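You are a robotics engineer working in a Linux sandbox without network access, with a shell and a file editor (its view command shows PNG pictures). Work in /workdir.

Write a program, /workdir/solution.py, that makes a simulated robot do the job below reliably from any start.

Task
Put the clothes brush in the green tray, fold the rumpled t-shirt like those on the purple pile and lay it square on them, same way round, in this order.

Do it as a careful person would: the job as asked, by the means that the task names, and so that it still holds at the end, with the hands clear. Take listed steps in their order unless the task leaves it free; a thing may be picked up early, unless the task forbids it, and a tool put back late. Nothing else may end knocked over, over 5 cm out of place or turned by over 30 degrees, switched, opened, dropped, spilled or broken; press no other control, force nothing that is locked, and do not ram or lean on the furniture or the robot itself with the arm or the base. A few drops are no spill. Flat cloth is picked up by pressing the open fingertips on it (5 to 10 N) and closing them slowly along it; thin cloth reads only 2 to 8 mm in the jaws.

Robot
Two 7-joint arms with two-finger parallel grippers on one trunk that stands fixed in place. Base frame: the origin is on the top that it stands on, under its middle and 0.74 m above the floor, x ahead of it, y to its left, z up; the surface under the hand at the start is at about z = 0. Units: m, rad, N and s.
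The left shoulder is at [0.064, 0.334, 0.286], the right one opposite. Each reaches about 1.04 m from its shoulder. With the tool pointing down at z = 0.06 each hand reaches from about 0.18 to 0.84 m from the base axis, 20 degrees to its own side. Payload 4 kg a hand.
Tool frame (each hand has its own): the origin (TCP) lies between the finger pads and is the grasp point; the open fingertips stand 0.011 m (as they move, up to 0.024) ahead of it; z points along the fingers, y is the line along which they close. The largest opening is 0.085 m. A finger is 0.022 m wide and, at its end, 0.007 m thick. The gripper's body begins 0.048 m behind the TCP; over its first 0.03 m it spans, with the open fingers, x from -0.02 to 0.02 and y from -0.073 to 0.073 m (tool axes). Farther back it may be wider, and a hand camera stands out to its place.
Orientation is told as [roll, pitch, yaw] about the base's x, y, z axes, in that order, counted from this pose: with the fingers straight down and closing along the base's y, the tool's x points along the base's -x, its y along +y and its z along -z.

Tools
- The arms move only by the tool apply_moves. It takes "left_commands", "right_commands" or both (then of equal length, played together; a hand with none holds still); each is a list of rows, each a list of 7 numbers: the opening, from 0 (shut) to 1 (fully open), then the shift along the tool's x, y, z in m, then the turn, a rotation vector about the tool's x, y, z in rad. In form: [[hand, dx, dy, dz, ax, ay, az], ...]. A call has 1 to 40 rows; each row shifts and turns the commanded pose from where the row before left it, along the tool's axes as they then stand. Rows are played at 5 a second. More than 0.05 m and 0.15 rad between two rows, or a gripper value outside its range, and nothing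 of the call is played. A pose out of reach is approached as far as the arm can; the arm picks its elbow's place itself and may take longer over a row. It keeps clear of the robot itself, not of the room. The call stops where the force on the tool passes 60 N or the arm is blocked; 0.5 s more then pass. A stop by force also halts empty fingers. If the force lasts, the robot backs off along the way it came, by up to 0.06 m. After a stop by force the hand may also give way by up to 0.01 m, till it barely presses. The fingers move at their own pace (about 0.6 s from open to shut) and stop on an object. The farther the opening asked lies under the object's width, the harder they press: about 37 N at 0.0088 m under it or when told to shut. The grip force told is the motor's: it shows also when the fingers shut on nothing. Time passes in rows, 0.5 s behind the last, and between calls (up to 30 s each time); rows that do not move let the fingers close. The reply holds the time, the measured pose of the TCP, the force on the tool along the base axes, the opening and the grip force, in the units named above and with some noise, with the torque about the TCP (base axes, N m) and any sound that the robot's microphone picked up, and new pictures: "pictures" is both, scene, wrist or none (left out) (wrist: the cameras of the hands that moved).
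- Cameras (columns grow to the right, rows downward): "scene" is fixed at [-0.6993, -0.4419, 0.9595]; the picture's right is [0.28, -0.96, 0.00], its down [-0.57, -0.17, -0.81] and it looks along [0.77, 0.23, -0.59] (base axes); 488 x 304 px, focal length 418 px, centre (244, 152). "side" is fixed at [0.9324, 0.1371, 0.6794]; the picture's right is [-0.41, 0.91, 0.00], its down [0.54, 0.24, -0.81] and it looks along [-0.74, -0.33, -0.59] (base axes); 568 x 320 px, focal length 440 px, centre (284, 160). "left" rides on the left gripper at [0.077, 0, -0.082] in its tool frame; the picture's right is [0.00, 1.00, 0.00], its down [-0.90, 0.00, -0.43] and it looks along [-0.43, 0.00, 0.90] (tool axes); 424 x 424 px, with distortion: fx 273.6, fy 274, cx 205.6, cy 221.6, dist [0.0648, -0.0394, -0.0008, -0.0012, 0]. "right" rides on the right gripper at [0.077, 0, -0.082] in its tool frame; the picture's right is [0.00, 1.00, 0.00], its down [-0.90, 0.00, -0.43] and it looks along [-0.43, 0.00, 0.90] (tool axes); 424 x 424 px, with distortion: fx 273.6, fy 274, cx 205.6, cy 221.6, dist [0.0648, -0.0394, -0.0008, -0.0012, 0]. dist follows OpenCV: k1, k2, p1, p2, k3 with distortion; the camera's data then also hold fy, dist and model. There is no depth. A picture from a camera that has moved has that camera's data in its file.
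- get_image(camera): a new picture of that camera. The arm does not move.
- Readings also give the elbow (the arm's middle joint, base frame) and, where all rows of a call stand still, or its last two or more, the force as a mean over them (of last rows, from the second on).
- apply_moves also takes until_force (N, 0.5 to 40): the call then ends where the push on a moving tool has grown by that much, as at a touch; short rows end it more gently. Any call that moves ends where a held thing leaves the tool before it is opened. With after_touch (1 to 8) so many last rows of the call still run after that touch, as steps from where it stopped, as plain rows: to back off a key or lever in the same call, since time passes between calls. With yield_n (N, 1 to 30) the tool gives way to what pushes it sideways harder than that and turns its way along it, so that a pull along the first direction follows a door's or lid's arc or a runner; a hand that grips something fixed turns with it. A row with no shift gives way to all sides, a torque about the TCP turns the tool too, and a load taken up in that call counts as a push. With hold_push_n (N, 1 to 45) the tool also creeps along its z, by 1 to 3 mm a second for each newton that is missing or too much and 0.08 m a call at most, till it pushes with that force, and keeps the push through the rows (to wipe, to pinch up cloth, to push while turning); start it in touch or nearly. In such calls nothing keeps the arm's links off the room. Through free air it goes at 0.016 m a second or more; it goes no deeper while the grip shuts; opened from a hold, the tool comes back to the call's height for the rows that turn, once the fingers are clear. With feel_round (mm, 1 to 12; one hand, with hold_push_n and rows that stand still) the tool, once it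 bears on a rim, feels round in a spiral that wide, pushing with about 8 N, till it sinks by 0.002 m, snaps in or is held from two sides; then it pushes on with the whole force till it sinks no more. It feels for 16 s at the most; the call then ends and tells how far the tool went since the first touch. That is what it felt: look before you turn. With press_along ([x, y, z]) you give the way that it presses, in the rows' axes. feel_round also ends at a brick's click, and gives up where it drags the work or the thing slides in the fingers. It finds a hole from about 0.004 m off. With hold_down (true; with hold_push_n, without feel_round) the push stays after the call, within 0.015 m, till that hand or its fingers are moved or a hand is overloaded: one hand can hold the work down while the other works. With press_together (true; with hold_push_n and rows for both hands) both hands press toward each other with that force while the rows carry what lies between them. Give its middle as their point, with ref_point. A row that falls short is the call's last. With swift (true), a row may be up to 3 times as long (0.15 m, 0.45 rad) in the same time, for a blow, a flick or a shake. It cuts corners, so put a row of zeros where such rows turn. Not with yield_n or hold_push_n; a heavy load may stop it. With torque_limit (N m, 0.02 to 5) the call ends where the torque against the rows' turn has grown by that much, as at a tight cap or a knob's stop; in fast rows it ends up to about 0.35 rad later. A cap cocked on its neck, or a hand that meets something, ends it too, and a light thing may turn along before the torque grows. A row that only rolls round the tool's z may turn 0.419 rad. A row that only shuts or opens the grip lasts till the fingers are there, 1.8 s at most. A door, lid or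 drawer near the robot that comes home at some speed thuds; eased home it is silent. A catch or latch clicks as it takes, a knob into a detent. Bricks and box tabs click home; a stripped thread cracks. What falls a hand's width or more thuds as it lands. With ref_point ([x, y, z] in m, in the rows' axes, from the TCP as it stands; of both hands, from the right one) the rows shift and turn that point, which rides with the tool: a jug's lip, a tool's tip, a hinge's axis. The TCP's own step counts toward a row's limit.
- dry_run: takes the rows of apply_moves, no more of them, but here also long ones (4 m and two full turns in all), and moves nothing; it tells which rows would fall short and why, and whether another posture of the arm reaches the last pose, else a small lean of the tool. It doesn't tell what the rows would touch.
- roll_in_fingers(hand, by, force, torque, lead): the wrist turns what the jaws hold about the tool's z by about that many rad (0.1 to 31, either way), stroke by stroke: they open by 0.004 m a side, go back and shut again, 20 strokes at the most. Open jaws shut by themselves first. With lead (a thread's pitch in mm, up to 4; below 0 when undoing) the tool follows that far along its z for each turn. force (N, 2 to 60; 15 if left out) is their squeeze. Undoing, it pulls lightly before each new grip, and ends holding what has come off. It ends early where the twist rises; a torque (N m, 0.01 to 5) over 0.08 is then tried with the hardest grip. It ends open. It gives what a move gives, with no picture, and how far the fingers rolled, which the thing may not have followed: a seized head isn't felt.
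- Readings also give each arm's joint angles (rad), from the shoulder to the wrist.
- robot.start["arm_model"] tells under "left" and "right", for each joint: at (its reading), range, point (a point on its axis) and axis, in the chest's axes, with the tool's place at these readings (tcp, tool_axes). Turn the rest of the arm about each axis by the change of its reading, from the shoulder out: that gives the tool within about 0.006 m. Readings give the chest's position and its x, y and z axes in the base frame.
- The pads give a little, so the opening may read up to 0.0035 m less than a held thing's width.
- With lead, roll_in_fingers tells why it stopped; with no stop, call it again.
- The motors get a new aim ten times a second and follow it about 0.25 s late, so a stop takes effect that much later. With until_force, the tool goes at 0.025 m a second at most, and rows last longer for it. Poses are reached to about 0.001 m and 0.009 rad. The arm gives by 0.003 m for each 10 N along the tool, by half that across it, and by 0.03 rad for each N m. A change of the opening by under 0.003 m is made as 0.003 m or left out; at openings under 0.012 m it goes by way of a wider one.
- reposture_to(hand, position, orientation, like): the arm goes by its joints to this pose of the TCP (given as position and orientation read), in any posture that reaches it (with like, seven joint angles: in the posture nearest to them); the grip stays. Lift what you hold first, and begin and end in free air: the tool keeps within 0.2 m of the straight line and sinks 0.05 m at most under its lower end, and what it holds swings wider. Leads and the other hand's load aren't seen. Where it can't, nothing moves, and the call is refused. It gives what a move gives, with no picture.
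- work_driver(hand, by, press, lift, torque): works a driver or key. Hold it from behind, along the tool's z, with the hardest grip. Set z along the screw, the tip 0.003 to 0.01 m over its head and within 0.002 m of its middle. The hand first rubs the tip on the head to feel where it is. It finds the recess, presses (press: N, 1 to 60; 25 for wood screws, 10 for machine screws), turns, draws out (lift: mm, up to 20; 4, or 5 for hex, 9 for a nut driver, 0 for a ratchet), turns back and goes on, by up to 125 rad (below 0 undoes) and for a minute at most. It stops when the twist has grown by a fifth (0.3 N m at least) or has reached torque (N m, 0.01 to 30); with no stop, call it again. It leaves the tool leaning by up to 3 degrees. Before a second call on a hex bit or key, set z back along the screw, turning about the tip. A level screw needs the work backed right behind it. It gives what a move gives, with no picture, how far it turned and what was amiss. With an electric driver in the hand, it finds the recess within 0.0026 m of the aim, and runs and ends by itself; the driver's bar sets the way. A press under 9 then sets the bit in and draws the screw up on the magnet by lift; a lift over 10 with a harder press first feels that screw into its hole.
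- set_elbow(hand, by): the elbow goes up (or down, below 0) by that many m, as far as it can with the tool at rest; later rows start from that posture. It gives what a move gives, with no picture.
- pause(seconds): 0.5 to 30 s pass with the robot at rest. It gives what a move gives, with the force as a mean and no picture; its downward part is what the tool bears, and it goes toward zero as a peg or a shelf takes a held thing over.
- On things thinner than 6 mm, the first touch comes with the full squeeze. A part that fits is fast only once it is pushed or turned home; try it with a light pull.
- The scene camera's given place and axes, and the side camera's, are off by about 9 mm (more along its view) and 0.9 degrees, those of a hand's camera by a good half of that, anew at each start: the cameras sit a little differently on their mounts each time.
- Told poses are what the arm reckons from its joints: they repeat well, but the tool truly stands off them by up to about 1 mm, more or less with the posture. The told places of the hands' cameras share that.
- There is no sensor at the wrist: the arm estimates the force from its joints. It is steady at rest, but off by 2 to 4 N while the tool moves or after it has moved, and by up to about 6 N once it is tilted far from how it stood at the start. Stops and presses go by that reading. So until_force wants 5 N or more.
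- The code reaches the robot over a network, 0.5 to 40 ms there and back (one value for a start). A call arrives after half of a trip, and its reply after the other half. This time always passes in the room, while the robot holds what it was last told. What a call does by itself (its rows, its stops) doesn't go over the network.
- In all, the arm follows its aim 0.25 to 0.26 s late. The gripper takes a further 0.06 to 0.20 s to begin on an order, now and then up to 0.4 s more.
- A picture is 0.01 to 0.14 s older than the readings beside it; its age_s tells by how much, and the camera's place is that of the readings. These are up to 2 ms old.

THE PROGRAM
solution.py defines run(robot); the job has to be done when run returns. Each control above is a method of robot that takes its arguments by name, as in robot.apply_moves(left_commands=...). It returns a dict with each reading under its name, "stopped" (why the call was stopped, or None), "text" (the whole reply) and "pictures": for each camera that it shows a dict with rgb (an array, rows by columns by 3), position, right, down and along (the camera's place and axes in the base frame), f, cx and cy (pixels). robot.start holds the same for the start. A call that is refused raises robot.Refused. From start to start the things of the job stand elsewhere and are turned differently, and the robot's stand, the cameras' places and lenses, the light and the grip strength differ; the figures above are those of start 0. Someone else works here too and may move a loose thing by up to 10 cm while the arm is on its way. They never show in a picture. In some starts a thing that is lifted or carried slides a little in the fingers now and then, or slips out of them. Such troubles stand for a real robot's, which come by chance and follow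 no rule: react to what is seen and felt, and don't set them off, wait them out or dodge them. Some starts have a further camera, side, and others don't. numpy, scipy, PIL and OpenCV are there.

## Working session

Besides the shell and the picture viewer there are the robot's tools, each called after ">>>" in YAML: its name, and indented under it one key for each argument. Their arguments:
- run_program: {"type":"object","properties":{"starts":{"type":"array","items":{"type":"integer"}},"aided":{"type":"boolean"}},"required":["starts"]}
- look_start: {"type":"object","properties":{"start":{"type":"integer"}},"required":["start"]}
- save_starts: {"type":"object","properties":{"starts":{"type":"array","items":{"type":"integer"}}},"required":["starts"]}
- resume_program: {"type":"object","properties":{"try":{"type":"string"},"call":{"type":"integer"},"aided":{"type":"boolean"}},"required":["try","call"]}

Start 0 reads:
t: 0.0
left_position: [0.4578, -0.0443, 0.3651]
left_orientation: [-0.002, 0.0, -0.002]
left_ft_force: [0.0, 0.0, 0.0]
left_moment: [0.0, 0.0, 0.0]
left_grip_width: 0.0851
left_finger_force: 0.0
left_joint angles: [0.81, 0.586, 0.134, 0.862, -0.075, 1.695, 2.435]
left_elbow: [0.2249, 0.164, 0.6361]
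right_position: [0.3758, -0.5023, 0.3515]
right_orientation: [-0.001, -0.002, -0.002]
right_ft_force: [0.0, 0.0, 0.0]
right_moment: [0.0, 0.0, 0.0]
right_grip_width: 0.0851
right_finger_force: 0.0
right_joint angles: [-0.016, 0.113, 0.559, 1.609, -0.061, 1.435, -2.566]
right_elbow: [0.1111, -0.337, 0.7041]
chest position: [-0.0001, -0.0, 0.2857]
chest axes: [[1.0, 0.0, 0.0], [0.0, 1.0, 0.0], [0.0, 0.0, 1.0]]
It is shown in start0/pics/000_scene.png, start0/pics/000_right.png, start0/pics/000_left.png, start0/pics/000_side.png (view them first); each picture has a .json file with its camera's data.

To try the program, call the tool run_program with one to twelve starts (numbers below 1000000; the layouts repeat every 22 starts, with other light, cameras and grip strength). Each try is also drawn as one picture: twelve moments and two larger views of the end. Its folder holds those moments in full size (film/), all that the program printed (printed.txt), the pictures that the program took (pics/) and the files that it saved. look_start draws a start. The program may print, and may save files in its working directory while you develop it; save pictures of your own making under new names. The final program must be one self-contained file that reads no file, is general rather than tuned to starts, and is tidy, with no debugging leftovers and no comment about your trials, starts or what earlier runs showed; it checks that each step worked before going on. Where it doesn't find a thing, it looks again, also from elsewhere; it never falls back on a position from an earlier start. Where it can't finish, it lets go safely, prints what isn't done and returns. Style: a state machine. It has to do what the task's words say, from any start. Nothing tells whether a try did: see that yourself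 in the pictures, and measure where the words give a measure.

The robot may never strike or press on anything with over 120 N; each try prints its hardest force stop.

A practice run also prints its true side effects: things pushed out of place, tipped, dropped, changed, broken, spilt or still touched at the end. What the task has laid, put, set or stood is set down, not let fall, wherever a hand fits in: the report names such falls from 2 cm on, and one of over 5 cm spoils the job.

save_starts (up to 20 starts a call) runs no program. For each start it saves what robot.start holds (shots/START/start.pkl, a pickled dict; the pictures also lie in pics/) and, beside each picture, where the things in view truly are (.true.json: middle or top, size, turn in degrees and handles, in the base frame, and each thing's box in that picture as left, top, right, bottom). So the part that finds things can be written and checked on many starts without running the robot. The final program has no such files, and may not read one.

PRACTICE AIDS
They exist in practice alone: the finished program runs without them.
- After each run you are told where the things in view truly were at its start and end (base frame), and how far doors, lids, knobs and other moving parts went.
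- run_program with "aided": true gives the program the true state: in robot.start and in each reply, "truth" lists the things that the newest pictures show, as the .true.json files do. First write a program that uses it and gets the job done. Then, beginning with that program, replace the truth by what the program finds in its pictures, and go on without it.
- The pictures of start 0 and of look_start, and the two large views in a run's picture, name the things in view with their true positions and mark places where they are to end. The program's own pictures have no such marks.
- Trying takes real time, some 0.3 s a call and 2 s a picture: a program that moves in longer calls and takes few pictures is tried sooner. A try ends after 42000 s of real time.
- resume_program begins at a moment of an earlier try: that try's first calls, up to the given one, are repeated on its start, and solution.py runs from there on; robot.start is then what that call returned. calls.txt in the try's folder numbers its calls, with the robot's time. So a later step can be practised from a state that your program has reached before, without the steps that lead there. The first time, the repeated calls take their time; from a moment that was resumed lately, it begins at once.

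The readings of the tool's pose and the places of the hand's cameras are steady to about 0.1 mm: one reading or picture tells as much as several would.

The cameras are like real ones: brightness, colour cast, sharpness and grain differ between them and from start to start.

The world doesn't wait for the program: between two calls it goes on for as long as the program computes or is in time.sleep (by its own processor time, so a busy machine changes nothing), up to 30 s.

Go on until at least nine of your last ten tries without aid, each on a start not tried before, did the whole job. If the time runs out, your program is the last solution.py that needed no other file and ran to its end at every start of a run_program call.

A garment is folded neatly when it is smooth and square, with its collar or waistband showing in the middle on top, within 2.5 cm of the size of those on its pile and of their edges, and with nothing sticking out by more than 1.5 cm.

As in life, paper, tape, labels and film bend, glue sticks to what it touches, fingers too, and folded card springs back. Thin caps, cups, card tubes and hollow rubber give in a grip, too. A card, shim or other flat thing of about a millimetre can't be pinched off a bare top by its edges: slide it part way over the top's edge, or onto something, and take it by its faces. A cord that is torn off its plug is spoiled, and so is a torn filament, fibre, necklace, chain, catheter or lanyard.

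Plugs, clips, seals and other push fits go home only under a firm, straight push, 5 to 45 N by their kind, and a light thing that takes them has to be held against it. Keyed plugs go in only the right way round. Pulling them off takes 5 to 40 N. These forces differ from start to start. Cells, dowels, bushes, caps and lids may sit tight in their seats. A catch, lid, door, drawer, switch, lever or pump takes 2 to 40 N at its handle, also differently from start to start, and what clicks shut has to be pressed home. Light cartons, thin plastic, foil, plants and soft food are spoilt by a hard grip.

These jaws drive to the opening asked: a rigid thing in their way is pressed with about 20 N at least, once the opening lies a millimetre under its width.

```bash
cd /workdir; ls -laR . | head -50; cat start0/pics/*.json; nproc; free -g; python3 -c "import cv2, scipy, numpy; print(cv2.__version__, scipy.__version__, numpy.__version__)"; pip list 2>/dev/null
```

```text
.:
total 16
drwxr-xr-x  4 agent agent 4096 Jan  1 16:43 .
drwxr-xr-x 22 root  root  4096 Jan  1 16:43 ..
drwxr-xr-x  2 agent agent 4096 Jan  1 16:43 pics
drwxr-xr-x  3 agent agent 4096 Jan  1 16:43 start0

./pics:
total 8
drwxr-xr-x 2 agent agent 4096 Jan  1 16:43 .
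drwxr-xr-x 4 agent agent 4096 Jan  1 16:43 ..

./start0:
total 12
drwxr-xr-x 3 agent agent 4096 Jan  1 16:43 .
drwxr-xr-x 4 agent agent 4096 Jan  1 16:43 ..
drwxr-xr-x 2 agent agent 4096 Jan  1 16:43 pics

./start0/pics:
total 976
drwxr-xr-x 2 agent agent   4096 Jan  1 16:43 .
drwxr-xr-x 3 agent agent   4096 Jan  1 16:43 ..
-rw-r--r-- 1 agent agent    277 Jan  1  1970 000_left.json
-rw-r--r-- 1 agent agent 211888 Jan  1  1970 000_left.png
-rw-r--r-- 1 agent agent    276 Jan  1  1970 000_right.json
-rw-r--r-- 1 agent agent 254668 Jan  1  1970 000_right.png
-rw-r--r-- 1 agent agent    200 Jan  1  1970 000_scene.json
-rw-r--r-- 1 agent agent 226737 Jan  1  1970 000_scene.png
-rw-r--r-- 1 agent agent    197 Jan  1  1970 000_side.json
-rw-r--r-- 1 agent agent 271066 Jan  1  1970 000_side.png
{"position": [0.3814, -0.0442, 0.4463], "right": [0.0021, 1.0, -0.0015], "down": [0.9022, -0.0013, 0.4315], "along": [0.4314, -0.0022, -0.9022], "f": 273.6, "cx": 205.6, "cy": 221.6, "fy": 274.0, "dist": [0.0648, -0.0394, -0.0008, -0.0012, 0], "model": "radial", "age_s": 0.05}{"position": [0.2987, -0.5021, 0.433], "right": [0.003, 1.0, -0.0007], "down": [0.9018, -0.0023, 0.4322], "along": [0.4322, -0.0019, -0.9018], "f": 273.6, "cx": 205.6, "cy": 221.6, "fy": 274.0, "dist": [0.0648, -0.0394, -0.0008, -0.0012, 0], "model": "radial", "age_s": 0.043}{"position": [-0.6993, -0.4419, 0.9595], "right": [0.2807, -0.9598, 0.0], "down": [-0.5671, -0.1659, -0.8068], "along": [0.7744, 0.2265, -0.5908], "f": 417.6, "cx": 244.0, "cy": 152.0, "age_s": 0.047}{"position": [0.9324, 0.1371, 0.6794], "right": [-0.407, 0.9134, 0.0], "down": [0.5417, 0.2414, -0.8051], "along": [-0.7354, -0.3277, -0.5931], "f": 439.6, "cx": 284.0, "cy": 160.0, "age_s": 0.041}2
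               total        used        free      shared  buff/cache   available
Mem:               3           0           3           0           0           3
Swap:              0           0           0
4.12.0 1.16.1 2.3.5
```

View /workdir/start0/pics/000_scene.png

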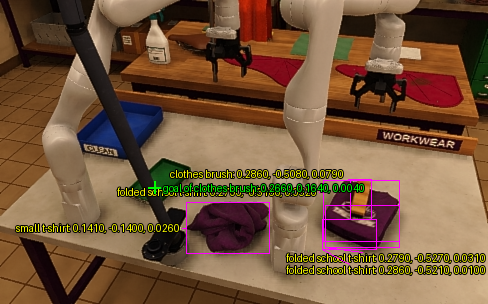

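View /workdir/start0/pics/000_side.png

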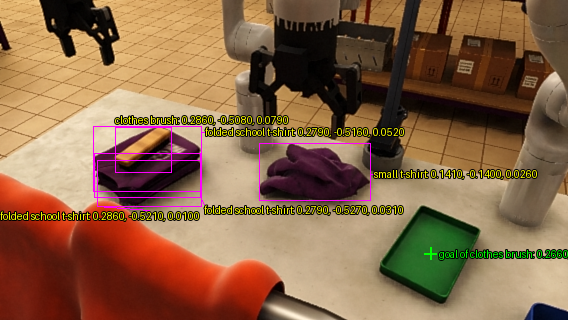

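View /workdir/start0/pics/000_left.png

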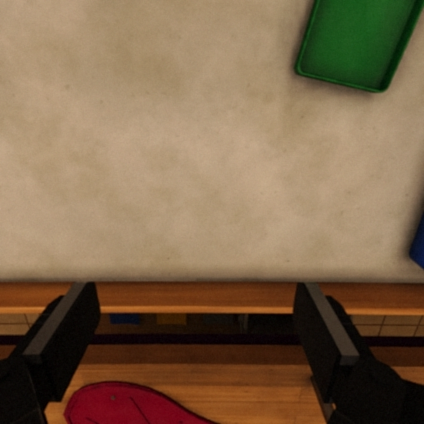

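View /workdir/start0/pics/000_right.png

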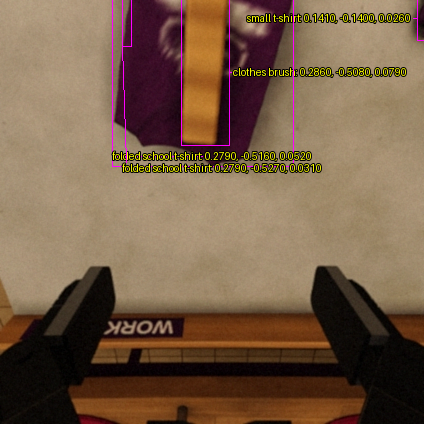

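>>> save_starts:
  starts: [0,1,2,3,4,5,6,7,8,9,10,11,12,13,14,15,16,17,18,19]

```text
shots/0: start.pkl, pics/000_scene.true.json, pics/000_right.true.json, pics/000_left.true.json, pics/000_side.true.json
shots/1: start.pkl, pics/000_scene.true.json, pics/000_right.true.json, pics/000_left.true.json, pics/000_side.true.json
shots/2: start.pkl, pics/000_scene.true.json, pics/000_right.true.json, pics/000_left.true.json, pics/000_side.true.json
shots/3: start.pkl, pics/000_scene.true.json, pics/000_right.true.json, pics/000_left.true.json, pics/000_side.true.json
shots/4: start.pkl, pics/000_scene.true.json, pics/000_right.true.json, pics/000_left.true.json, pics/000_side.true.json
shots/5: start.pkl, pics/000_scene.true.json, pics/000_right.true.json, pics/000_left.true.json, pics/000_side.true.json
shots/6: start.pkl, pics/000_scene.true.json, pics/000_right.true.json, pics/000_left.true.json, pics/000_side.true.json
shots/7: start.pkl, pics/000_scene.true.json, pics/000_right.true.json, pics/000_left.true.json, pics/000_side.true.json
shots/8: start.pkl, pics/000_scene.true.json, pics/000_right.true.json, pics/000_left.true.json, pics/000_side.true.json
shots/9: start.pkl, pics/000_scene.true.json, pics/000_right.true.json, pics/000_left.true.json, pics/000_side.true.json
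shots/10: start.pkl, pics/000_scene.true.json, pics/000_right.true.json, pics/000_left.true.json, pics/000_side.true.json
shots/11: start.pkl, pics/000_scene.true.json, pics/000_right.true.json, pics/000_left.true.json, pics/000_side.true.json
shots/12: start.pkl, pics/000_scene.true.json, pics/000_right.true.json, pics/000_left.true.json, pics/000_side.true.json
shots/13: start.pkl, pics/000_scene.true.json, pics/000_right.true.json, pics/000_left.true.json, pics/000_side.true.json
shots/14: start.pkl, pics/000_scene.true.json, pics/000_right.true.json, pics/000_left.true.json, pics/000_side.true.json
shots/15: start.pkl, pics/000_scene.true.json, pics/000_right.true.json, pics/000_left.true.json, pics/000_side.true.json
shots/16: start.pkl, pics/000_scene.true.json, pics/000_right.true.json, pics/000_left.true.json, pics/000_side.true.json
shots/17: start.pkl, pics/000_scene.true.json, pics/000_right.true.json, pics/000_left.true.json, pics/000_side.true.json
shots/18: start.pkl, pics/000_scene.true.json, pics/000_right.true.json, pics/000_left.true.json, pics/000_side.true.json
shots/19: start.pkl, pics/000_scene.true.json, pics/000_right.true.json, pics/000_left.true.json, pics/000_side.true.json
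```

>>> look_start:
  start: 1

```text
t: 0.0
left_position: [0.4423, 0.545, 0.3509]
left_orientation: [0.0, 0.0, 0.0]
left_ft_force: [0.0, 0.0, 0.0]
left_moment: [0.0, 0.0, 0.0]
left_grip_width: 0.0851
left_finger_force: 0.2
left_joint angles: [-0.042, 0.337, 0.696, 1.372, -0.215, 1.508, -2.419]
left_elbow: [0.2021, 0.3428, 0.6819]
right_position: [0.3753, 0.0215, 0.2696]
right_orientation: [0.0, 0.0, 0.0]
right_ft_force: [0.0, 0.0, 0.0]
right_moment: [0.0, 0.0, 0.0]
right_grip_width: 0.0851
right_finger_force: 0.1
right_joint angles: [0.822, 0.421, -0.021, 1.443, 0.009, 1.278, 2.297]
right_elbow: [0.181, -0.2081, 0.67]
chest position: [0.0, 0.0001, 0.2859]
chest axes: [[1.0, 0.0, 0.0], [0.0, 1.0, 0.0], [0.0, 0.0, 1.0]]
pictures: runs/002_start1/pics/000_scene.png, runs/002_start1/pics/000_right.png, runs/002_start1/pics/000_left.png, runs/002_start1/pics/000_side.png
```

```bash
cd /workdir; cat shots/0/pics/000_scene.true.json; echo; python3 -c "
import pickle
s=pickle.load(open('shots/0/start.pkl','rb'))
for k,v in s.items():
    if k=='pictures':
        for c,p in v.items(): print(c,{a:(b if a!='rgb' else b.shape) for a,b in p.items()})
    else: print(k,v)
"
```

```text
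{"time_s": 0.0, "things": [{"name": "clothes brush", "centre": [0.286, -0.508, 0.079], "size": [0.042, 0.15, 0.034], "yaw": -95.0, "tilt": 0, "foot_top_z": [0.062, 0.096], "box": [350, 179, 371, 219]}, {"name": "green tray", "top": [0.266, 0.164, 0.004], "size": [0.118, 0.198], "yaw": -102.0}, {"name": "small t-shirt", "centre": [0.141, -0.14, 0.026], "corners": [[0.028, -0.11, 0.006], [0.083, -0.222, 0.031], [0.245, -0.225, 0.007], [0.169, -0.029, 0.008]], "top_z": 0.073, "own_corners": [[0.159, -0.145, 0.001], [0.122, -0.09, 0.001], [0.098, -0.055, 0.005], [0.211, -0.21, 0.001]], "lies_open": 0.24, "neck": [0.134, -0.025, 0.001], "box": [186, 202, 269, 253]}, {"name": "folded school t-shirt", "centre": [0.279, -0.516, 0.052], "size": [0.189, 0.229, 0.021], "yaw": -106.0, "tilt": 0, "foot_top_z": [0.042, 0.062], "box": [323, 180, 399, 241]}, {"name": "folded school t-shirt", "centre": [0.279, -0.527, 0.031], "size": [0.189, 0.229, 0.021], "yaw": -105.0, "tilt": 0, "foot_top_z": [0.018, 0.043], "box": [325, 205, 399, 247]}, {"name": "folded school t-shirt", "centre": [0.286, -0.521, 0.01], "size": [0.189, 0.229, 0.021], "yaw": -108.0, "tilt": 0, "foot_top_z": [-0.002, 0.022], "box": [322, 219, 376, 249]}]}
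stopped None
text t: 0.0
left_position: [0.4578, -0.0443, 0.3651]
left_orientation: [-0.002, 0.0, -0.002]
left_ft_force: [0.0, 0.0, 0.0]
left_moment: [0.0, 0.0, 0.0]
left_grip_width: 0.0851
left_finger_force: 0.0
left_joint angles: [0.81, 0.586, 0.134, 0.862, -0.075, 1.695, 2.435]
left_elbow: [0.2249, 0.164, 0.6361]
right_position: [0.3758, -0.5023, 0.3515]
right_orientation: [-0.001, -0.002, -0.002]
right_ft_force: [0.0, 0.0, 0.0]
right_moment: [0.0, 0.0, 0.0]
right_grip_width: 0.0851
right_finger_force: 0.0
right_joint angles: [-0.016, 0.113, 0.559, 1.609, -0.061, 1.435, -2.566]
right_elbow: [0.1111, -0.337, 0.7041]
chest position: [-0.0001, -0.0, 0.2857]
chest axes: [[1.0, 0.0, 0.0], [0.0, 1.0, 0.0], [0.0, 0.0, 1.0]]
t 0.0
left_position [0.4578, -0.0443, 0.3651]
left_orientation [-0.002, 0.0, -0.002]
left_ft_force [0.0, 0.0, 0.0]
left_moment [0.0, 0.0, 0.0]
left_grip_width 0.0851
left_finger_force 0.0
left_joint angles [0.81, 0.586, 0.134, 0.862, -0.075, 1.695, 2.435]
left_elbow [0.2249, 0.164, 0.6361]
right_position [0.3758, -0.5023, 0.3515]
right_orientation [-0.001, -0.002, -0.002]
right_ft_force [0.0, 0.0, 0.0]
right_moment [0.0, 0.0, 0.0]
right_grip_width 0.0851
right_finger_force 0.0
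right_joint angles [-0.016, 0.113, 0.559, 1.609, -0.061, 1.435, -2.566]
right_elbow [0.1111, -0.337, 0.7041]
chest position [-0.0001, -0.0, 0.2857]
chest axes [[1.0, 0.0, 0.0], [0.0, 1.0, 0.0], [0.0, 0.0, 1.0]]
scene {'position': array([-0.6993, -0.4419,  0.9595]), 'right': array([ 0.2807, -0.9598,  0.    ]), 'down': array([-0.5671, -0.1659, -0.8068]), 'along': array([ 0.7744,  0.2265, -0.5908]), 'f': 417.6, 'cx': 244.0, 'cy': 152.0, 'age_s': 0.047, 'rgb': (304, 488, 3)}
right {'position': array([ 0.2987, -0.5021,  0.433 ]), 'right': array([ 3.e-03,  1.e+00, -7.e-04]), 'down': array([ 0.9018, -0.0023,  0.4322]), 'along': array([ 0.4322, -0.0019, -0.9018]), 'f': 273.6, 'cx': 205.6, 'cy': 221.6, 'fy': 274.0, 'dist': array([ 0.0648, -0.0394, -0.0008, -0.0012,  0.    ]), 'model': 'radial', 'age_s': 0.043, 'rgb': (424, 424, 3)}
left {'position': array([ 0.3814, -0.0442,  0.4463]), 'right': array([ 0.0021,  1.    , -0.0015]), 'down': array([ 0.9022, -0.0013,  0.4315]), 'along': array([ 0.4314, -0.0022, -0.9022]), 'f': 273.6, 'cx': 205.6, 'cy': 221.6, 'fy': 274.0, 'dist': array([ 0.0648, -0.0394, -0.0008, -0.0012,  0.    ]), 'model': 'radial', 'age_s': 0.05, 'rgb': (424, 424, 3)}
side {'position': array([0.9324, 0.1371, 0.6794]), 'right': array([-0.407 ,  0.9134,  0.    ]), 'down': array([ 0.5417,  0.2414, -0.8051]), 'along': array([-0.7354, -0.3277, -0.5931]), 'f': 439.6, 'cx': 284.0, 'cy': 160.0, 'age_s': 0.041, 'rgb': (320, 568, 3)}
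arm_model {'left': {'at': [0.81036, 0.58695, 0.13387, 0.86202, -0.0754, 1.69489, 2.43526], 'range': [[-3.05433, 3.05433], [-2.19911, 2.19911], [-3.05433, 3.05433], [0.03491, 2.53073], [-3.05433, 3.05433], [-2.04204, 2.04204], [-3.05433, 3.05433]], 'point': [[0.06, 0.33, -0.1283], [0.0639, 0.3337, 0.0], [0.1488, 0.2537, 0.1752], [0.225, 0.1644, 0.3499], [0.378, 0.0251, 0.3756], [0.4577, -0.0434, 0.3889], [0.4577, -0.0438, 0.2214]], 'axis': [[0.0, 0.0, -1.0], [0.7245, 0.6892, 0.0], [0.3817, -0.4012, 0.8327], [0.6414, 0.7636, 0.0739], [0.7537, -0.6452, 0.1254], [0.6504, 0.7596, -0.0009], [0.0007, -0.0017, -1.0]], 'slides': [False, False, False, False, False, False, False], 'tcp': [0.4578, -0.0441, 0.0794], 'tool_axes': [[-1.0, 0.0018, -0.0007], [0.0018, 1.0, -0.0017], [0.0007, -0.0017, -1.0]]}, 'right': {'at': [-0.01501, 0.11327, 0.55851, 1.60919, -0.06056, 1.43466, -2.56528], 'range': [[-3.05433, 3.05433], [-2.19911, 2.19911], [-3.05433, 3.05433], [0.03491, 2.53073], [-3.05433, 3.05433], [-2.04204, 2.04204], [-3.05433, 3.05433]], 'point': [[0.06, -0.33, -0.1283], [0.0599, -0.3354, 0.0], [0.0836, -0.3421, 0.2091], [0.1108, -0.3371, 0.4177], [0.2871, -0.4447, 0.3894], [0.3751, -0.502, 0.3752], [0.3755, -0.502, 0.2078]], 'axis': [[0.0, 0.0, 1.0], [0.015, 0.9999, 0.0], [-0.113, 0.0017, -0.9936], [0.5393, 0.84, -0.0599], [-0.8296, 0.5421, 0.1339], [0.5471, 0.8371, 0.0001], [-0.0016, 0.0009, 1.0]], 'slides': [False, False, False, False, False, False, False], 'tcp': [0.3757, -0.5022, 0.0657], 'tool_axes': [[-1.0, 0.0026, -0.0016], [0.0026, 1.0, -0.0009], [0.0016, -0.0009, -1.0]]}}
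```

>>> save_starts:
  starts: [20,21,22,23]

```text
shots/20: start.pkl, pics/000_scene.true.json, pics/000_right.true.json, pics/000_left.true.json, pics/000_side.true.json
shots/21: start.pkl, pics/000_scene.true.json, pics/000_right.true.json, pics/000_left.true.json, pics/000_side.true.json
shots/22: start.pkl, pics/000_scene.true.json, pics/000_right.true.json, pics/000_left.true.json, pics/000_side.true.json
shots/23: start.pkl, pics/000_scene.true.json, pics/000_right.true.json, pics/000_left.true.json, pics/000_side.true.json
```

```bash
cd /workdir; mkdir -p tmp; cat > tmp/sheet.py <<'E'
import pickle, json, numpy as np, cv2
ims=[]
for s in range(24):
    st=pickle.load(open(f'shots/{s}/start.pkl','rb'))
    th={}
    for c in st['pictures']:
        for t in json.load(open(f'shots/{s}/pics/000_{c}.true.json'))['things']:
            th.setdefault(t['name'],[])
            t.pop('box',None)
            if t not in th[t['name']]: th[t['name']].append(t)
    print('---',s,list(st['pictures']),[p['rgb'].shape[:2] for p in st['pictures'].values()],st['left_position'],st['right_position'], st['arm_model']['left']['point'][0], st['arm_model']['right']['point'][0], st['chest position'])
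    for n,l in th.items():
        for t in l: print('  ',n,{k:v for k,v in t.items() if k in('centre','top','size','yaw','lies_open','top_z')})
    im=cv2.resize(st['pictures']['scene']['rgb'],(488,304))[:,:,::-1].copy()
    cv2.putText(im,str(s),(5,25),0,1,(255,255,255),2)
    ims.append(im)
for k in range(2):
    cv2.imwrite(f'tmp/sheet{k}.png',np.vstack([np.hstack(ims[12*k+3*r:12*k+3*r+3]) for r in range(4)]))
E
python3 tmp/sheet.py
```

```text
--- 0 ['scene', 'right', 'left', 'side'] [(304, 488), (424, 424), (424, 424), (320, 568)] [0.4578, -0.0443, 0.3651] [0.3758, -0.5023, 0.3515] [0.06, 0.33, -0.1283] [0.06, -0.33, -0.1283] [-0.0001, -0.0, 0.2857]
   clothes brush {'centre': [0.286, -0.508, 0.079], 'size': [0.042, 0.15, 0.034], 'yaw': -95.0}
   green tray {'top': [0.266, 0.164, 0.004], 'size': [0.118, 0.198], 'yaw': -102.0}
   small t-shirt {'centre': [0.141, -0.14, 0.026], 'top_z': 0.073, 'lies_open': 0.24}
   folded school t-shirt {'centre': [0.279, -0.516, 0.052], 'size': [0.189, 0.229, 0.021], 'yaw': -106.0}
   folded school t-shirt {'centre': [0.279, -0.527, 0.031], 'size': [0.189, 0.229, 0.021], 'yaw': -105.0}
   folded school t-shirt {'centre': [0.286, -0.521, 0.01], 'size': [0.189, 0.229, 0.021], 'yaw': -108.0}
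--- 1 ['scene', 'right', 'left', 'side'] [(304, 488), (424, 424), (424, 424), (320, 568)] [0.4423, 0.545, 0.3509] [0.3753, 0.0215, 0.2696] [0.06, 0.33, -0.1283] [0.06, -0.33, -0.1283] [0.0, 0.0001, 0.2859]
   clothes brush {'centre': [0.241, 0.004, 0.079], 'size': [0.042, 0.15, 0.034], 'yaw': -51.0}
   green tray {'top': [0.254, 0.539, 0.004], 'size': [0.118, 0.198], 'yaw': -76.0}
   green tray {'centre': [0.254, 0.539, 0.013], 'size': [0.13, 0.21, 0.025], 'yaw': -76.0}
   small t-shirt {'centre': [0.262, 0.221, 0.026], 'top_z': 0.073, 'lies_open': 0.24}
   folded school t-shirt {'centre': [0.242, -0.006, 0.052], 'size': [0.189, 0.229, 0.021], 'yaw': -63.0}
   folded school t-shirt {'centre': [0.247, -0.015, 0.031], 'size': [0.189, 0.229, 0.021], 'yaw': -61.0}
   folded school t-shirt {'centre': [0.25, -0.007, 0.01], 'size': [0.189, 0.229, 0.021], 'yaw': -64.0}
--- 2 ['scene', 'right', 'left', 'side'] [(304, 488), (424, 424), (424, 424), (320, 568)] [0.5432, -0.0132, 0.2979] [0.3464, -0.5234, 0.3654] [0.06, 0.33, -0.1283] [0.06, -0.33, -0.1283] [0.0001, -0.0001, 0.2858]
   clothes brush {'centre': [0.223, -0.047, 0.079], 'size': [0.042, 0.15, 0.034], 'yaw': 161.0}
   green tray {'top': [0.67, -0.448, 0.004], 'size': [0.118, 0.198], 'yaw': 169.0}
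   small t-shirt {'centre': [0.483, -0.167, 0.026], 'top_z': 0.073, 'lies_open': 0.24}
   folded school t-shirt {'centre': [0.218, -0.038, 0.052], 'size': [0.189, 0.229, 0.021], 'yaw': 149.0}
   folded school t-shirt {'centre': [0.212, -0.041, 0.031], 'size': [0.189, 0.229, 0.021], 'yaw': 150.0}
   folded school t-shirt {'centre': [0.215, -0.05, 0.01], 'size': [0.189, 0.229, 0.021], 'yaw': 147.0}
--- 3 ['scene', 'right', 'left', 'side'] [(304, 488), (424, 424), (424, 424), (320, 568)] [0.4583, -0.0363, 0.3649] [0.4577, -0.514, 0.2645] [0.06, 0.33, -0.1283] [0.06, -0.33, -0.1283] [-0.0, 0.0001, 0.2857]
   clothes brush {'centre': [0.209, 0.086, 0.079], 'size': [0.042, 0.15, 0.034], 'yaw': 78.0}
   green tray {'top': [0.164, -0.516, 0.004], 'size': [0.118, 0.198], 'yaw': 119.0}
   green tray {'centre': [0.164, -0.516, 0.013], 'size': [0.13, 0.21, 0.025], 'yaw': 119.0}
   small t-shirt {'centre': [0.205, -0.221, 0.026], 'top_z': 0.073, 'lies_open': 0.24}
   folded school t-shirt {'centre': [0.217, 0.092, 0.052], 'size': [0.189, 0.229, 0.021], 'yaw': 67.0}
   folded school t-shirt {'centre': [0.218, 0.098, 0.031], 'size': [0.189, 0.229, 0.021], 'yaw': 68.0}
--- 4 ['scene', 'right', 'left', 'side'] [(304, 488), (424, 424), (424, 424), (320, 568)] [0.3932, 0.3757, 0.3354] [0.376, -0.0108, 0.314] [0.06, 0.33, -0.1283] [0.06, -0.33, -0.1283] [0.0001, 0.0001, 0.2856]
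   clothes brush {'centre': [0.664, 0.391, 0.079], 'size': [0.042, 0.15, 0.034], 'yaw': 36.0}
   green tray {'top': [0.207, -0.101, 0.004], 'size': [0.118, 0.198], 'yaw': 48.0}
   green tray {'centre': [0.207, -0.101, 0.013], 'size': [0.13, 0.21, 0.025], 'yaw': 48.0}
   small t-shirt {'centre': [0.432, 0.203, 0.026], 'top_z': 0.073, 'lies_open': 0.24}
   folded school t-shirt {'centre': [0.674, 0.391, 0.052], 'size': [0.189, 0.229, 0.021], 'yaw': 25.0}
   folded school t-shirt {'centre': [0.68, 0.396, 0.031], 'size': [0.189, 0.229, 0.021], 'yaw': 26.0}
   folded school t-shirt {'centre': [0.671, 0.397, 0.01], 'size': [0.189, 0.229, 0.021], 'yaw': 23.0}
--- 5 ['scene', 'right', 'left', 'side'] [(304, 488), (424, 424), (424, 424), (320, 568)] [0.5072, 0.4901, 0.256] [0.3754, -0.0212, 0.2709] [0.06, 0.33, -0.1283] [0.06, -0.33, -0.1283] [0.0, -0.0, 0.2856]
   clothes brush {'centre': [0.542, 0.419, 0.079], 'size': [0.042, 0.15, 0.034], 'yaw': 54.0}
   green tray {'top': [0.203, -0.077, 0.004], 'size': [0.118, 0.198], 'yaw': 10.0}
   green tray {'centre': [0.203, -0.077, 0.013], 'size': [0.13, 0.21, 0.025], 'yaw': 10.0}
   small t-shirt {'centre': [0.475, 0.169, 0.026], 'top_z': 0.073, 'lies_open': 0.24}
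   folded school t-shirt {'centre': [0.551, 0.422, 0.052], 'size': [0.189, 0.229, 0.021], 'yaw': 42.0}
   folded school t-shirt {'centre': [0.555, 0.43, 0.031], 'size': [0.189, 0.229, 0.021], 'yaw': 43.0}
   folded school t-shirt {'centre': [0.549, 0.431, 0.01], 'size': [0.189, 0.229, 0.021], 'yaw': 40.0}
--- 6 ['scene', 'right', 'left', 'side'] [(304, 488), (424, 424), (424, 424), (320, 568)] [0.4508, -0.0877, 0.2729] [0.4301, -0.6175, 0.2735] [0.06, 0.33, -0.1283] [0.06, -0.33, -0.1283] [-0.0002, -0.0, 0.2857]
   clothes brush {'centre': [0.266, -0.056, 0.079], 'size': [0.042, 0.15, 0.034], 'yaw': 152.0}
   green tray {'top': [0.627, -0.449, 0.004], 'size': [0.118, 0.198], 'yaw': 152.0}
   green tray {'centre': [0.627, -0.449, 0.013], 'size': [0.13, 0.21, 0.025], 'yaw': 152.0}
   small t-shirt {'centre': [0.451, -0.155, 0.026], 'top_z': 0.073, 'lies_open': 0.24}
   folded school t-shirt {'centre': [0.262, -0.047, 0.052], 'size': [0.189, 0.229, 0.021], 'yaw': 140.0}
   folded school t-shirt {'centre': [0.256, -0.05, 0.031], 'size': [0.189, 0.229, 0.021], 'yaw': 141.0}
   folded school t-shirt {'centre': [0.256, -0.057, 0.01], 'size': [0.189, 0.229, 0.021], 'yaw': 139.0}
   laundry tray {'centre': [0.665, -0.891, 0.03], 'size': [0.31, 0.24, 0.06], 'yaw': -135.0}
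--- 7 ['scene', 'right', 'left', 'side'] [(304, 488), (424, 424), (424, 424), (320, 568)] [0.454, -0.0744, 0.346] [0.4229, -0.5291, 0.3111] [0.06, 0.33, -0.1283] [0.06, -0.33, -0.1283] [0.0002, -0.0, 0.2855]
   clothes brush {'centre': [0.219, -0.055, 0.079], 'size': [0.042, 0.15, 0.034], 'yaw': 130.0}
   green tray {'top': [0.657, -0.485, 0.004], 'size': [0.118, 0.198], 'yaw': 143.0}
   green tray {'centre': [0.657, -0.485, 0.013], 'size': [0.13, 0.21, 0.025], 'yaw': 143.0}
   small t-shirt {'centre': [0.418, -0.279, 0.026], 'top_z': 0.073, 'lies_open': 0.24}
   folded school t-shirt {'centre': [0.219, -0.045, 0.052], 'size': [0.189, 0.229, 0.021], 'yaw': 118.0}
   folded school t-shirt {'centre': [0.211, -0.038, 0.031], 'size': [0.189, 0.229, 0.021], 'yaw': 119.0}
   folded school t-shirt {'centre': [0.211, -0.047, 0.01], 'size': [0.189, 0.229, 0.021], 'yaw': 117.0}
--- 8 ['scene', 'right', 'left', 'side'] [(304, 488), (424, 424), (424, 424), (320, 568)] [0.4764, 0.5823, 0.2739] [0.376, 0.0014, 0.2758] [0.06, 0.33, -0.1283] [0.06, -0.33, -0.1283] [0.0003, -0.0001, 0.2858]
   clothes brush {'centre': [0.527, 0.424, 0.079], 'size': [0.042, 0.15, 0.034], 'yaw': 27.0}
   green tray {'top': [0.171, -0.115, 0.004], 'size': [0.118, 0.198], 'yaw': 54.0}
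   green tray {'centre': [0.171, -0.115, 0.013], 'size': [0.13, 0.21, 0.025], 'yaw': 54.0}
   small t-shirt {'centre': [0.395, 0.218, 0.026], 'top_z': 0.073, 'lies_open': 0.24}
   folded school t-shirt {'centre': [0.537, 0.422, 0.052], 'size': [0.189, 0.229, 0.021], 'yaw': 15.0}
   folded school t-shirt {'centre': [0.541, 0.423, 0.031], 'size': [0.189, 0.229, 0.021], 'yaw': 16.0}
   folded school t-shirt {'centre': [0.534, 0.427, 0.01], 'size': [0.189, 0.229, 0.021], 'yaw': 14.0}
--- 9 ['scene', 'right', 'left', 'side'] [(304, 488), (424, 424), (424, 424), (320, 568)] [0.476, 0.4549, 0.348] [0.3757, 0.0176, 0.3474] [0.06, 0.33, -0.1283] [0.06, -0.33, -0.1283] [-0.0001, 0.0001, 0.2858]
   clothes brush {'centre': [0.57, 0.369, 0.079], 'size': [0.042, 0.15, 0.034], 'yaw': 64.0}
   green tray {'top': [0.219, -0.15, 0.004], 'size': [0.118, 0.198], 'yaw': 42.0}
   green tray {'centre': [0.219, -0.15, 0.013], 'size': [0.13, 0.21, 0.025], 'yaw': 42.0}
   small t-shirt {'centre': [0.418, 0.246, 0.026], 'top_z': 0.073, 'lies_open': 0.24}
   folded school t-shirt {'centre': [0.579, 0.373, 0.052], 'size': [0.189, 0.229, 0.021], 'yaw': 52.0}
   folded school t-shirt {'centre': [0.575, 0.378, 0.031], 'size': [0.189, 0.229, 0.021], 'yaw': 53.0}
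   folded school t-shirt {'centre': [0.568, 0.378, 0.01], 'size': [0.189, 0.229, 0.021], 'yaw': 50.0}
--- 10 ['scene', 'right', 'left', 'side'] [(304, 488), (424, 424), (424, 424), (320, 568)] [0.4584, -0.0382, 0.365] [0.2068, -0.7813, 0.3004] [0.06, 0.33, -0.1283] [0.06, -0.33, -0.1283] [-0.0001, 0.0001, 0.2858]
   clothes brush {'centre': [0.185, -0.535, 0.079], 'size': [0.042, 0.15, 0.034], 'yaw': -64.0}
   green tray {'top': [0.238, 0.073, 0.004], 'size': [0.118, 0.198], 'yaw': -50.0}
   green tray {'centre': [0.238, 0.073, 0.013], 'size': [0.13, 0.21, 0.025], 'yaw': -50.0}
   small t-shirt {'centre': [0.182, -0.176, 0.026], 'top_z': 0.073, 'lies_open': 0.24}
   folded school t-shirt {'centre': [0.183, -0.544, 0.052], 'size': [0.189, 0.229, 0.021], 'yaw': -76.0}
   folded school t-shirt {'centre': [0.189, -0.547, 0.031], 'size': [0.189, 0.229, 0.021], 'yaw': -75.0}
   folded school t-shirt {'centre': [0.193, -0.538, 0.01], 'size': [0.189, 0.229, 0.021], 'yaw': -78.0}
--- 11 ['scene', 'right', 'left', 'side'] [(304, 488), (424, 424), (424, 424), (320, 568)] [0.4583, -0.0409, 0.3645] [0.4732, -0.5643, 0.3061] [0.06, 0.33, -0.1283] [0.06, -0.33, -0.1283] [-0.0001, 0.0001, 0.2858]
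   clothes brush {'centre': [0.249, -0.117, 0.079], 'size': [0.042, 0.15, 0.034], 'yaw': 130.0}
   green tray {'top': [0.721, -0.533, 0.004], 'size': [0.118, 0.198], 'yaw': 146.0}
   green tray {'centre': [0.721, -0.533, 0.013], 'size': [0.13, 0.21, 0.025], 'yaw': 146.0}
   small t-shirt {'centre': [0.494, -0.289, 0.026], 'top_z': 0.073, 'lies_open': 0.24}
   folded school t-shirt {'centre': [0.249, -0.107, 0.052], 'size': [0.189, 0.229, 0.021], 'yaw': 119.0}
   folded school t-shirt {'centre': [0.241, -0.1, 0.031], 'size': [0.189, 0.229, 0.021], 'yaw': 120.0}
   folded school t-shirt {'centre': [0.24, -0.109, 0.01], 'size': [0.189, 0.229, 0.021], 'yaw': 117.0}
--- 12 ['scene', 'right', 'left', 'side'] [(304, 488), (424, 424), (424, 424), (320, 568)] [0.4591, -0.0328, 0.3651] [0.345, -0.5234, 0.3545] [0.06, 0.33, -0.1283] [0.06, -0.33, -0.1283] [-0.0001, 0.0001, 0.2858]
   clothes brush {'centre': [0.269, -0.048, 0.079], 'size': [0.042, 0.15, 0.034], 'yaw': 120.0}
   green tray {'top': [0.629, -0.447, 0.004], 'size': [0.118, 0.198], 'yaw': 127.0}
   small t-shirt {'centre': [0.49, -0.291, 0.026], 'top_z': 0.073, 'lies_open': 0.24}
   folded school t-shirt {'centre': [0.271, -0.038, 0.052], 'size': [0.189, 0.229, 0.021], 'yaw': 108.0}
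   folded school t-shirt {'centre': [0.27, -0.034, 0.031], 'size': [0.189, 0.229, 0.021], 'yaw': 109.0}
   folded school t-shirt {'centre': [0.266, -0.041, 0.01], 'size': [0.189, 0.229, 0.021], 'yaw': 107.0}
--- 13 ['scene', 'right', 'left', 'side'] [(304, 488), (424, 424), (424, 424), (320, 568)] [0.5407, -0.0524, 0.2899] [0.4475, -0.6052, 0.2634] [0.06, 0.33, -0.1283] [0.06, -0.33, -0.1283] [0.0, 0.0, 0.2858]
   clothes brush {'centre': [0.222, -0.071, 0.079], 'size': [0.042, 0.15, 0.034], 'yaw': 154.0}
   green tray {'top': [0.742, -0.501, 0.004], 'size': [0.118, 0.198], 'yaw': 116.0}
   green tray {'centre': [0.742, -0.501, 0.013], 'size': [0.13, 0.21, 0.025], 'yaw': 116.0}
   small t-shirt {'centre': [0.442, -0.294, 0.026], 'top_z': 0.073, 'lies_open': 0.24}
   folded school t-shirt {'centre': [0.217, -0.062, 0.052], 'size': [0.189, 0.229, 0.021], 'yaw': 142.0}
   folded school t-shirt {'centre': [0.212, -0.066, 0.031], 'size': [0.189, 0.229, 0.021], 'yaw': 143.0}
   folded school t-shirt {'centre': [0.213, -0.073, 0.01], 'size': [0.189, 0.229, 0.021], 'yaw': 141.0}
   laundry tray {'centre': [0.665, -0.891, 0.03], 'size': [0.31, 0.24, 0.06], 'yaw': -135.0}
--- 14 ['scene', 'right', 'left', 'side'] [(304, 488), (424, 424), (424, 424), (320, 568)] [0.4463, 0.4762, 0.2617] [0.3757, 0.0205, 0.3208] [0.06, 0.33, -0.1283] [0.06, -0.33, -0.1283] [0.0001, 0.0002, 0.2859]
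   clothes brush {'centre': [0.505, 0.391, 0.079], 'size': [0.042, 0.15, 0.034], 'yaw': 38.0}
   green tray {'top': [0.178, -0.1, 0.004], 'size': [0.118, 0.198], 'yaw': 35.0}
   green tray {'centre': [0.178, -0.1, 0.013], 'size': [0.13, 0.21, 0.025], 'yaw': 35.0}
   small t-shirt {'centre': [0.327, 0.144, 0.026], 'top_z': 0.073, 'lies_open': 0.24}
   folded school t-shirt {'centre': [0.515, 0.391, 0.052], 'size': [0.189, 0.229, 0.021], 'yaw': 26.0}
   folded school t-shirt {'centre': [0.522, 0.398, 0.031], 'size': [0.189, 0.229, 0.021], 'yaw': 27.0}
   folded school t-shirt {'centre': [0.513, 0.398, 0.01], 'size': [0.189, 0.229, 0.021], 'yaw': 25.0}
--- 15 ['scene', 'right', 'left', 'side'] [(304, 488), (424, 424), (424, 424), (320, 568)] [0.4105, 0.4366, 0.338] [0.3759, 0.0064, 0.3458] [0.06, 0.33, -0.1283] [0.06, -0.33, -0.1283] [0.0, -0.0002, 0.2858]
   clothes brush {'centre': [0.678, 0.387, 0.079], 'size': [0.042, 0.15, 0.034], 'yaw': 50.0}
   green tray {'top': [0.209, -0.172, 0.004], 'size': [0.118, 0.198], 'yaw': 51.0}
   green tray {'centre': [0.209, -0.172, 0.013], 'size': [0.13, 0.21, 0.025], 'yaw': 51.0}
   small t-shirt {'centre': [0.348, 0.197, 0.026], 'top_z': 0.073, 'lies_open': 0.24}
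   folded school t-shirt {'centre': [0.687, 0.389, 0.052], 'size': [0.189, 0.229, 0.021], 'yaw': 38.0}
   folded school t-shirt {'centre': [0.694, 0.399, 0.031], 'size': [0.189, 0.229, 0.021], 'yaw': 39.0}
   folded school t-shirt {'centre': [0.688, 0.401, 0.01], 'size': [0.189, 0.229, 0.021], 'yaw': 36.0}
--- 16 ['scene', 'right', 'left', 'side'] [(304, 488), (424, 424), (424, 424), (320, 568)] [0.458, -0.0384, 0.3654] [0.3544, -0.5174, 0.3543] [0.06, 0.33, -0.1283] [0.06, -0.33, -0.1283] [0.0001, 0.0, 0.2858]
   clothes brush {'centre': [0.235, -0.526, 0.079], 'size': [0.042, 0.15, 0.034], 'yaw': -68.0}
   green tray {'top': [0.192, 0.122, 0.004], 'size': [0.118, 0.198], 'yaw': -123.0}
   small t-shirt {'centre': [0.142, -0.143, 0.026], 'top_z': 0.073, 'lies_open': 0.24}
   folded school t-shirt {'centre': [0.232, -0.536, 0.052], 'size': [0.189, 0.229, 0.021], 'yaw': -79.0}
   folded school t-shirt {'centre': [0.239, -0.536, 0.031], 'size': [0.189, 0.229, 0.021], 'yaw': -78.0}
   folded school t-shirt {'centre': [0.243, -0.529, 0.01], 'size': [0.189, 0.229, 0.021], 'yaw': -81.0}
--- 17 ['scene', 'right', 'left', 'side'] [(304, 488), (424, 424), (424, 424), (320, 568)] [0.4259, 0.3379, 0.2999] [0.3744, -0.0438, 0.3098] [0.06, 0.33, -0.1283] [0.06, -0.33, -0.1283] [0.0, 0.0001, 0.2857]
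   clothes brush {'centre': [0.559, 0.403, 0.079], 'size': [0.042, 0.15, 0.034], 'yaw': 90.0}
   green tray {'top': [0.171, -0.116, 0.004], 'size': [0.118, 0.198], 'yaw': 82.0}
   green tray {'centre': [0.171, -0.116, 0.013], 'size': [0.13, 0.21, 0.025], 'yaw': 82.0}
   small t-shirt {'centre': [0.335, 0.061, 0.026], 'top_z': 0.073, 'lies_open': 0.24}
   folded school t-shirt {'centre': [0.565, 0.411, 0.052], 'size': [0.189, 0.229, 0.021], 'yaw': 78.0}
   folded school t-shirt {'centre': [0.567, 0.42, 0.031], 'size': [0.189, 0.229, 0.021], 'yaw': 79.0}
   folded school t-shirt {'centre': [0.56, 0.416, 0.01], 'size': [0.189, 0.229, 0.021], 'yaw': 77.0}
--- 18 ['scene', 'right', 'left', 'side'] [(304, 488), (424, 424), (424, 424), (320, 568)] [0.5434, -0.0014, 0.3029] [0.4029, -0.6129, 0.2955] [0.06, 0.33, -0.1283] [0.06, -0.33, -0.1283] [-0.0, -0.0, 0.2857]
   clothes brush {'centre': [0.282, -0.409, 0.079], 'size': [0.042, 0.15, 0.034], 'yaw': -111.0}
   green tray {'top': [0.203, 0.131, 0.004], 'size': [0.118, 0.198], 'yaw': -58.0}
   small t-shirt {'centre': [0.192, -0.116, 0.026], 'top_z': 0.073, 'lies_open': 0.24}
   folded school t-shirt {'centre': [0.273, -0.414, 0.052], 'size': [0.189, 0.229, 0.021], 'yaw': -123.0}
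   folded school t-shirt {'centre': [0.27, -0.418, 0.031], 'size': [0.189, 0.229, 0.021], 'yaw': -122.0}
   folded school t-shirt {'centre': [0.278, -0.416, 0.01], 'size': [0.189, 0.229, 0.021], 'yaw': -125.0}
--- 19 ['scene', 'right', 'left', 'side'] [(304, 488), (424, 424), (424, 424), (320, 568)] [0.433, 0.615, 0.3069] [0.3737, 0.0417, 0.3186] [0.06, 0.33, -0.1283] [0.06, -0.33, -0.1283] [-0.0001, 0.0001, 0.286]
   clothes brush {'centre': [0.23, 0.033, 0.079], 'size': [0.042, 0.15, 0.034], 'yaw': -101.0}
   green tray {'top': [0.199, 0.634, 0.004], 'size': [0.118, 0.198], 'yaw': -51.0}
   green tray {'centre': [0.199, 0.634, 0.013], 'size': [0.13, 0.21, 0.025], 'yaw': -51.0}
   small t-shirt {'centre': [0.238, 0.399, 0.026], 'top_z': 0.073, 'lies_open': 0.24}
   folded school t-shirt {'centre': [0.222, 0.026, 0.052], 'size': [0.189, 0.229, 0.021], 'yaw': -113.0}
   folded school t-shirt {'centre': [0.221, 0.02, 0.031], 'size': [0.189, 0.229, 0.021], 'yaw': -112.0}
   folded school t-shirt {'centre': [0.229, 0.025, 0.01], 'size': [0.189, 0.229, 0.021], 'yaw': -114.0}
--- 20 ['scene', 'right', 'left', 'side'] [(304, 488), (424, 424), (424, 424), (320, 568)] [0.3691, -0.0732, 0.3623] [0.4417, -0.5398, 0.3421] [0.06, 0.33, -0.1283] [0.06, -0.33, -0.1283] [0.0, -0.0, 0.2855]
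   clothes brush {'centre': [0.221, -0.482, 0.079], 'size': [0.042, 0.15, 0.034], 'yaw': -74.0}
   green tray {'top': [0.204, 0.148, 0.004], 'size': [0.118, 0.198], 'yaw': -102.0}
   small t-shirt {'centre': [0.185, -0.098, 0.026], 'top_z': 0.073, 'lies_open': 0.24}
   folded school t-shirt {'centre': [0.218, -0.491, 0.052], 'size': [0.189, 0.229, 0.021], 'yaw': -86.0}
   folded school t-shirt {'centre': [0.224, -0.494, 0.031], 'size': [0.189, 0.229, 0.021], 'yaw': -85.0}
   folded school t-shirt {'centre': [0.229, -0.489, 0.01], 'size': [0.189, 0.229, 0.021], 'yaw': -88.0}
--- 21 ['scene', 'right', 'left', 'side'] [(304, 488), (424, 424), (424, 424), (320, 568)] [0.4867, 0.5679, 0.2774] [0.3751, 0.0336, 0.3406] [0.06, 0.33, -0.1283] [0.06, -0.33, -0.1283] [0.0, 0.0, 0.2858]
   clothes brush {'centre': [0.506, 0.49, 0.079], 'size': [0.042, 0.15, 0.034], 'yaw': 63.0}
   green tray {'top': [0.136, -0.151, 0.004], 'size': [0.118, 0.198], 'yaw': 66.0}
   small t-shirt {'centre': [0.375, 0.237, 0.026], 'top_z': 0.073, 'lies_open': 0.24}
   folded school t-shirt {'centre': [0.514, 0.494, 0.052], 'size': [0.189, 0.229, 0.021], 'yaw': 51.0}
   folded school t-shirt {'centre': [0.511, 0.499, 0.031], 'size': [0.189, 0.229, 0.021], 'yaw': 52.0}
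   folded school t-shirt {'centre': [0.504, 0.499, 0.01], 'size': [0.189, 0.229, 0.021], 'yaw': 50.0}
--- 22 ['scene', 'right', 'left', 'side'] [(304, 488), (424, 424), (424, 424), (320, 568)] [0.46, -0.014, 0.3652] [0.4732, -0.5044, 0.2843] [0.06, 0.33, -0.1283] [0.06, -0.33, -0.1283] [0.0002, -0.0002, 0.2858]
   clothes brush {'centre': [0.286, -0.508, 0.079], 'size': [0.042, 0.15, 0.034], 'yaw': -95.0}
   green tray {'top': [0.266, 0.164, 0.004], 'size': [0.118, 0.198], 'yaw': -102.0}
   green tray {'centre': [0.266, 0.164, 0.013], 'size': [0.13, 0.21, 0.025], 'yaw': -102.0}
   small t-shirt {'centre': [0.141, -0.14, 0.026], 'top_z': 0.073, 'lies_open': 0.24}
   folded school t-shirt {'centre': [0.279, -0.516, 0.052], 'size': [0.189, 0.229, 0.021], 'yaw': -106.0}
   folded school t-shirt {'centre': [0.279, -0.527, 0.031], 'size': [0.189, 0.229, 0.021], 'yaw': -105.0}
   folded school t-shirt {'centre': [0.286, -0.521, 0.01], 'size': [0.189, 0.229, 0.021], 'yaw': -108.0}
--- 23 ['scene', 'right', 'left', 'side'] [(304, 488), (424, 424), (424, 424), (320, 568)] [0.3933, 0.4887, 0.3236] [0.3764, -0.0002, 0.3209] [0.06, 0.33, -0.1283] [0.06, -0.33, -0.1283] [0.0001, 0.0, 0.2859]
   clothes brush {'centre': [0.241, 0.004, 0.079], 'size': [0.042, 0.15, 0.034], 'yaw': -51.0}
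   green tray {'top': [0.254, 0.539, 0.004], 'size': [0.118, 0.198], 'yaw': -76.0}
   green tray {'centre': [0.254, 0.539, 0.013], 'size': [0.13, 0.21, 0.025], 'yaw': -76.0}
   small t-shirt {'centre': [0.262, 0.221, 0.026], 'top_z': 0.073, 'lies_open': 0.24}
   folded school t-shirt {'centre': [0.242, -0.006, 0.052], 'size': [0.189, 0.229, 0.021], 'yaw': -63.0}
   folded school t-shirt {'centre': [0.247, -0.015, 0.031], 'size': [0.189, 0.229, 0.021], 'yaw': -61.0}
   folded school t-shirt {'centre': [0.25, -0.007, 0.01], 'size': [0.189, 0.229, 0.021], 'yaw': -64.0}
```

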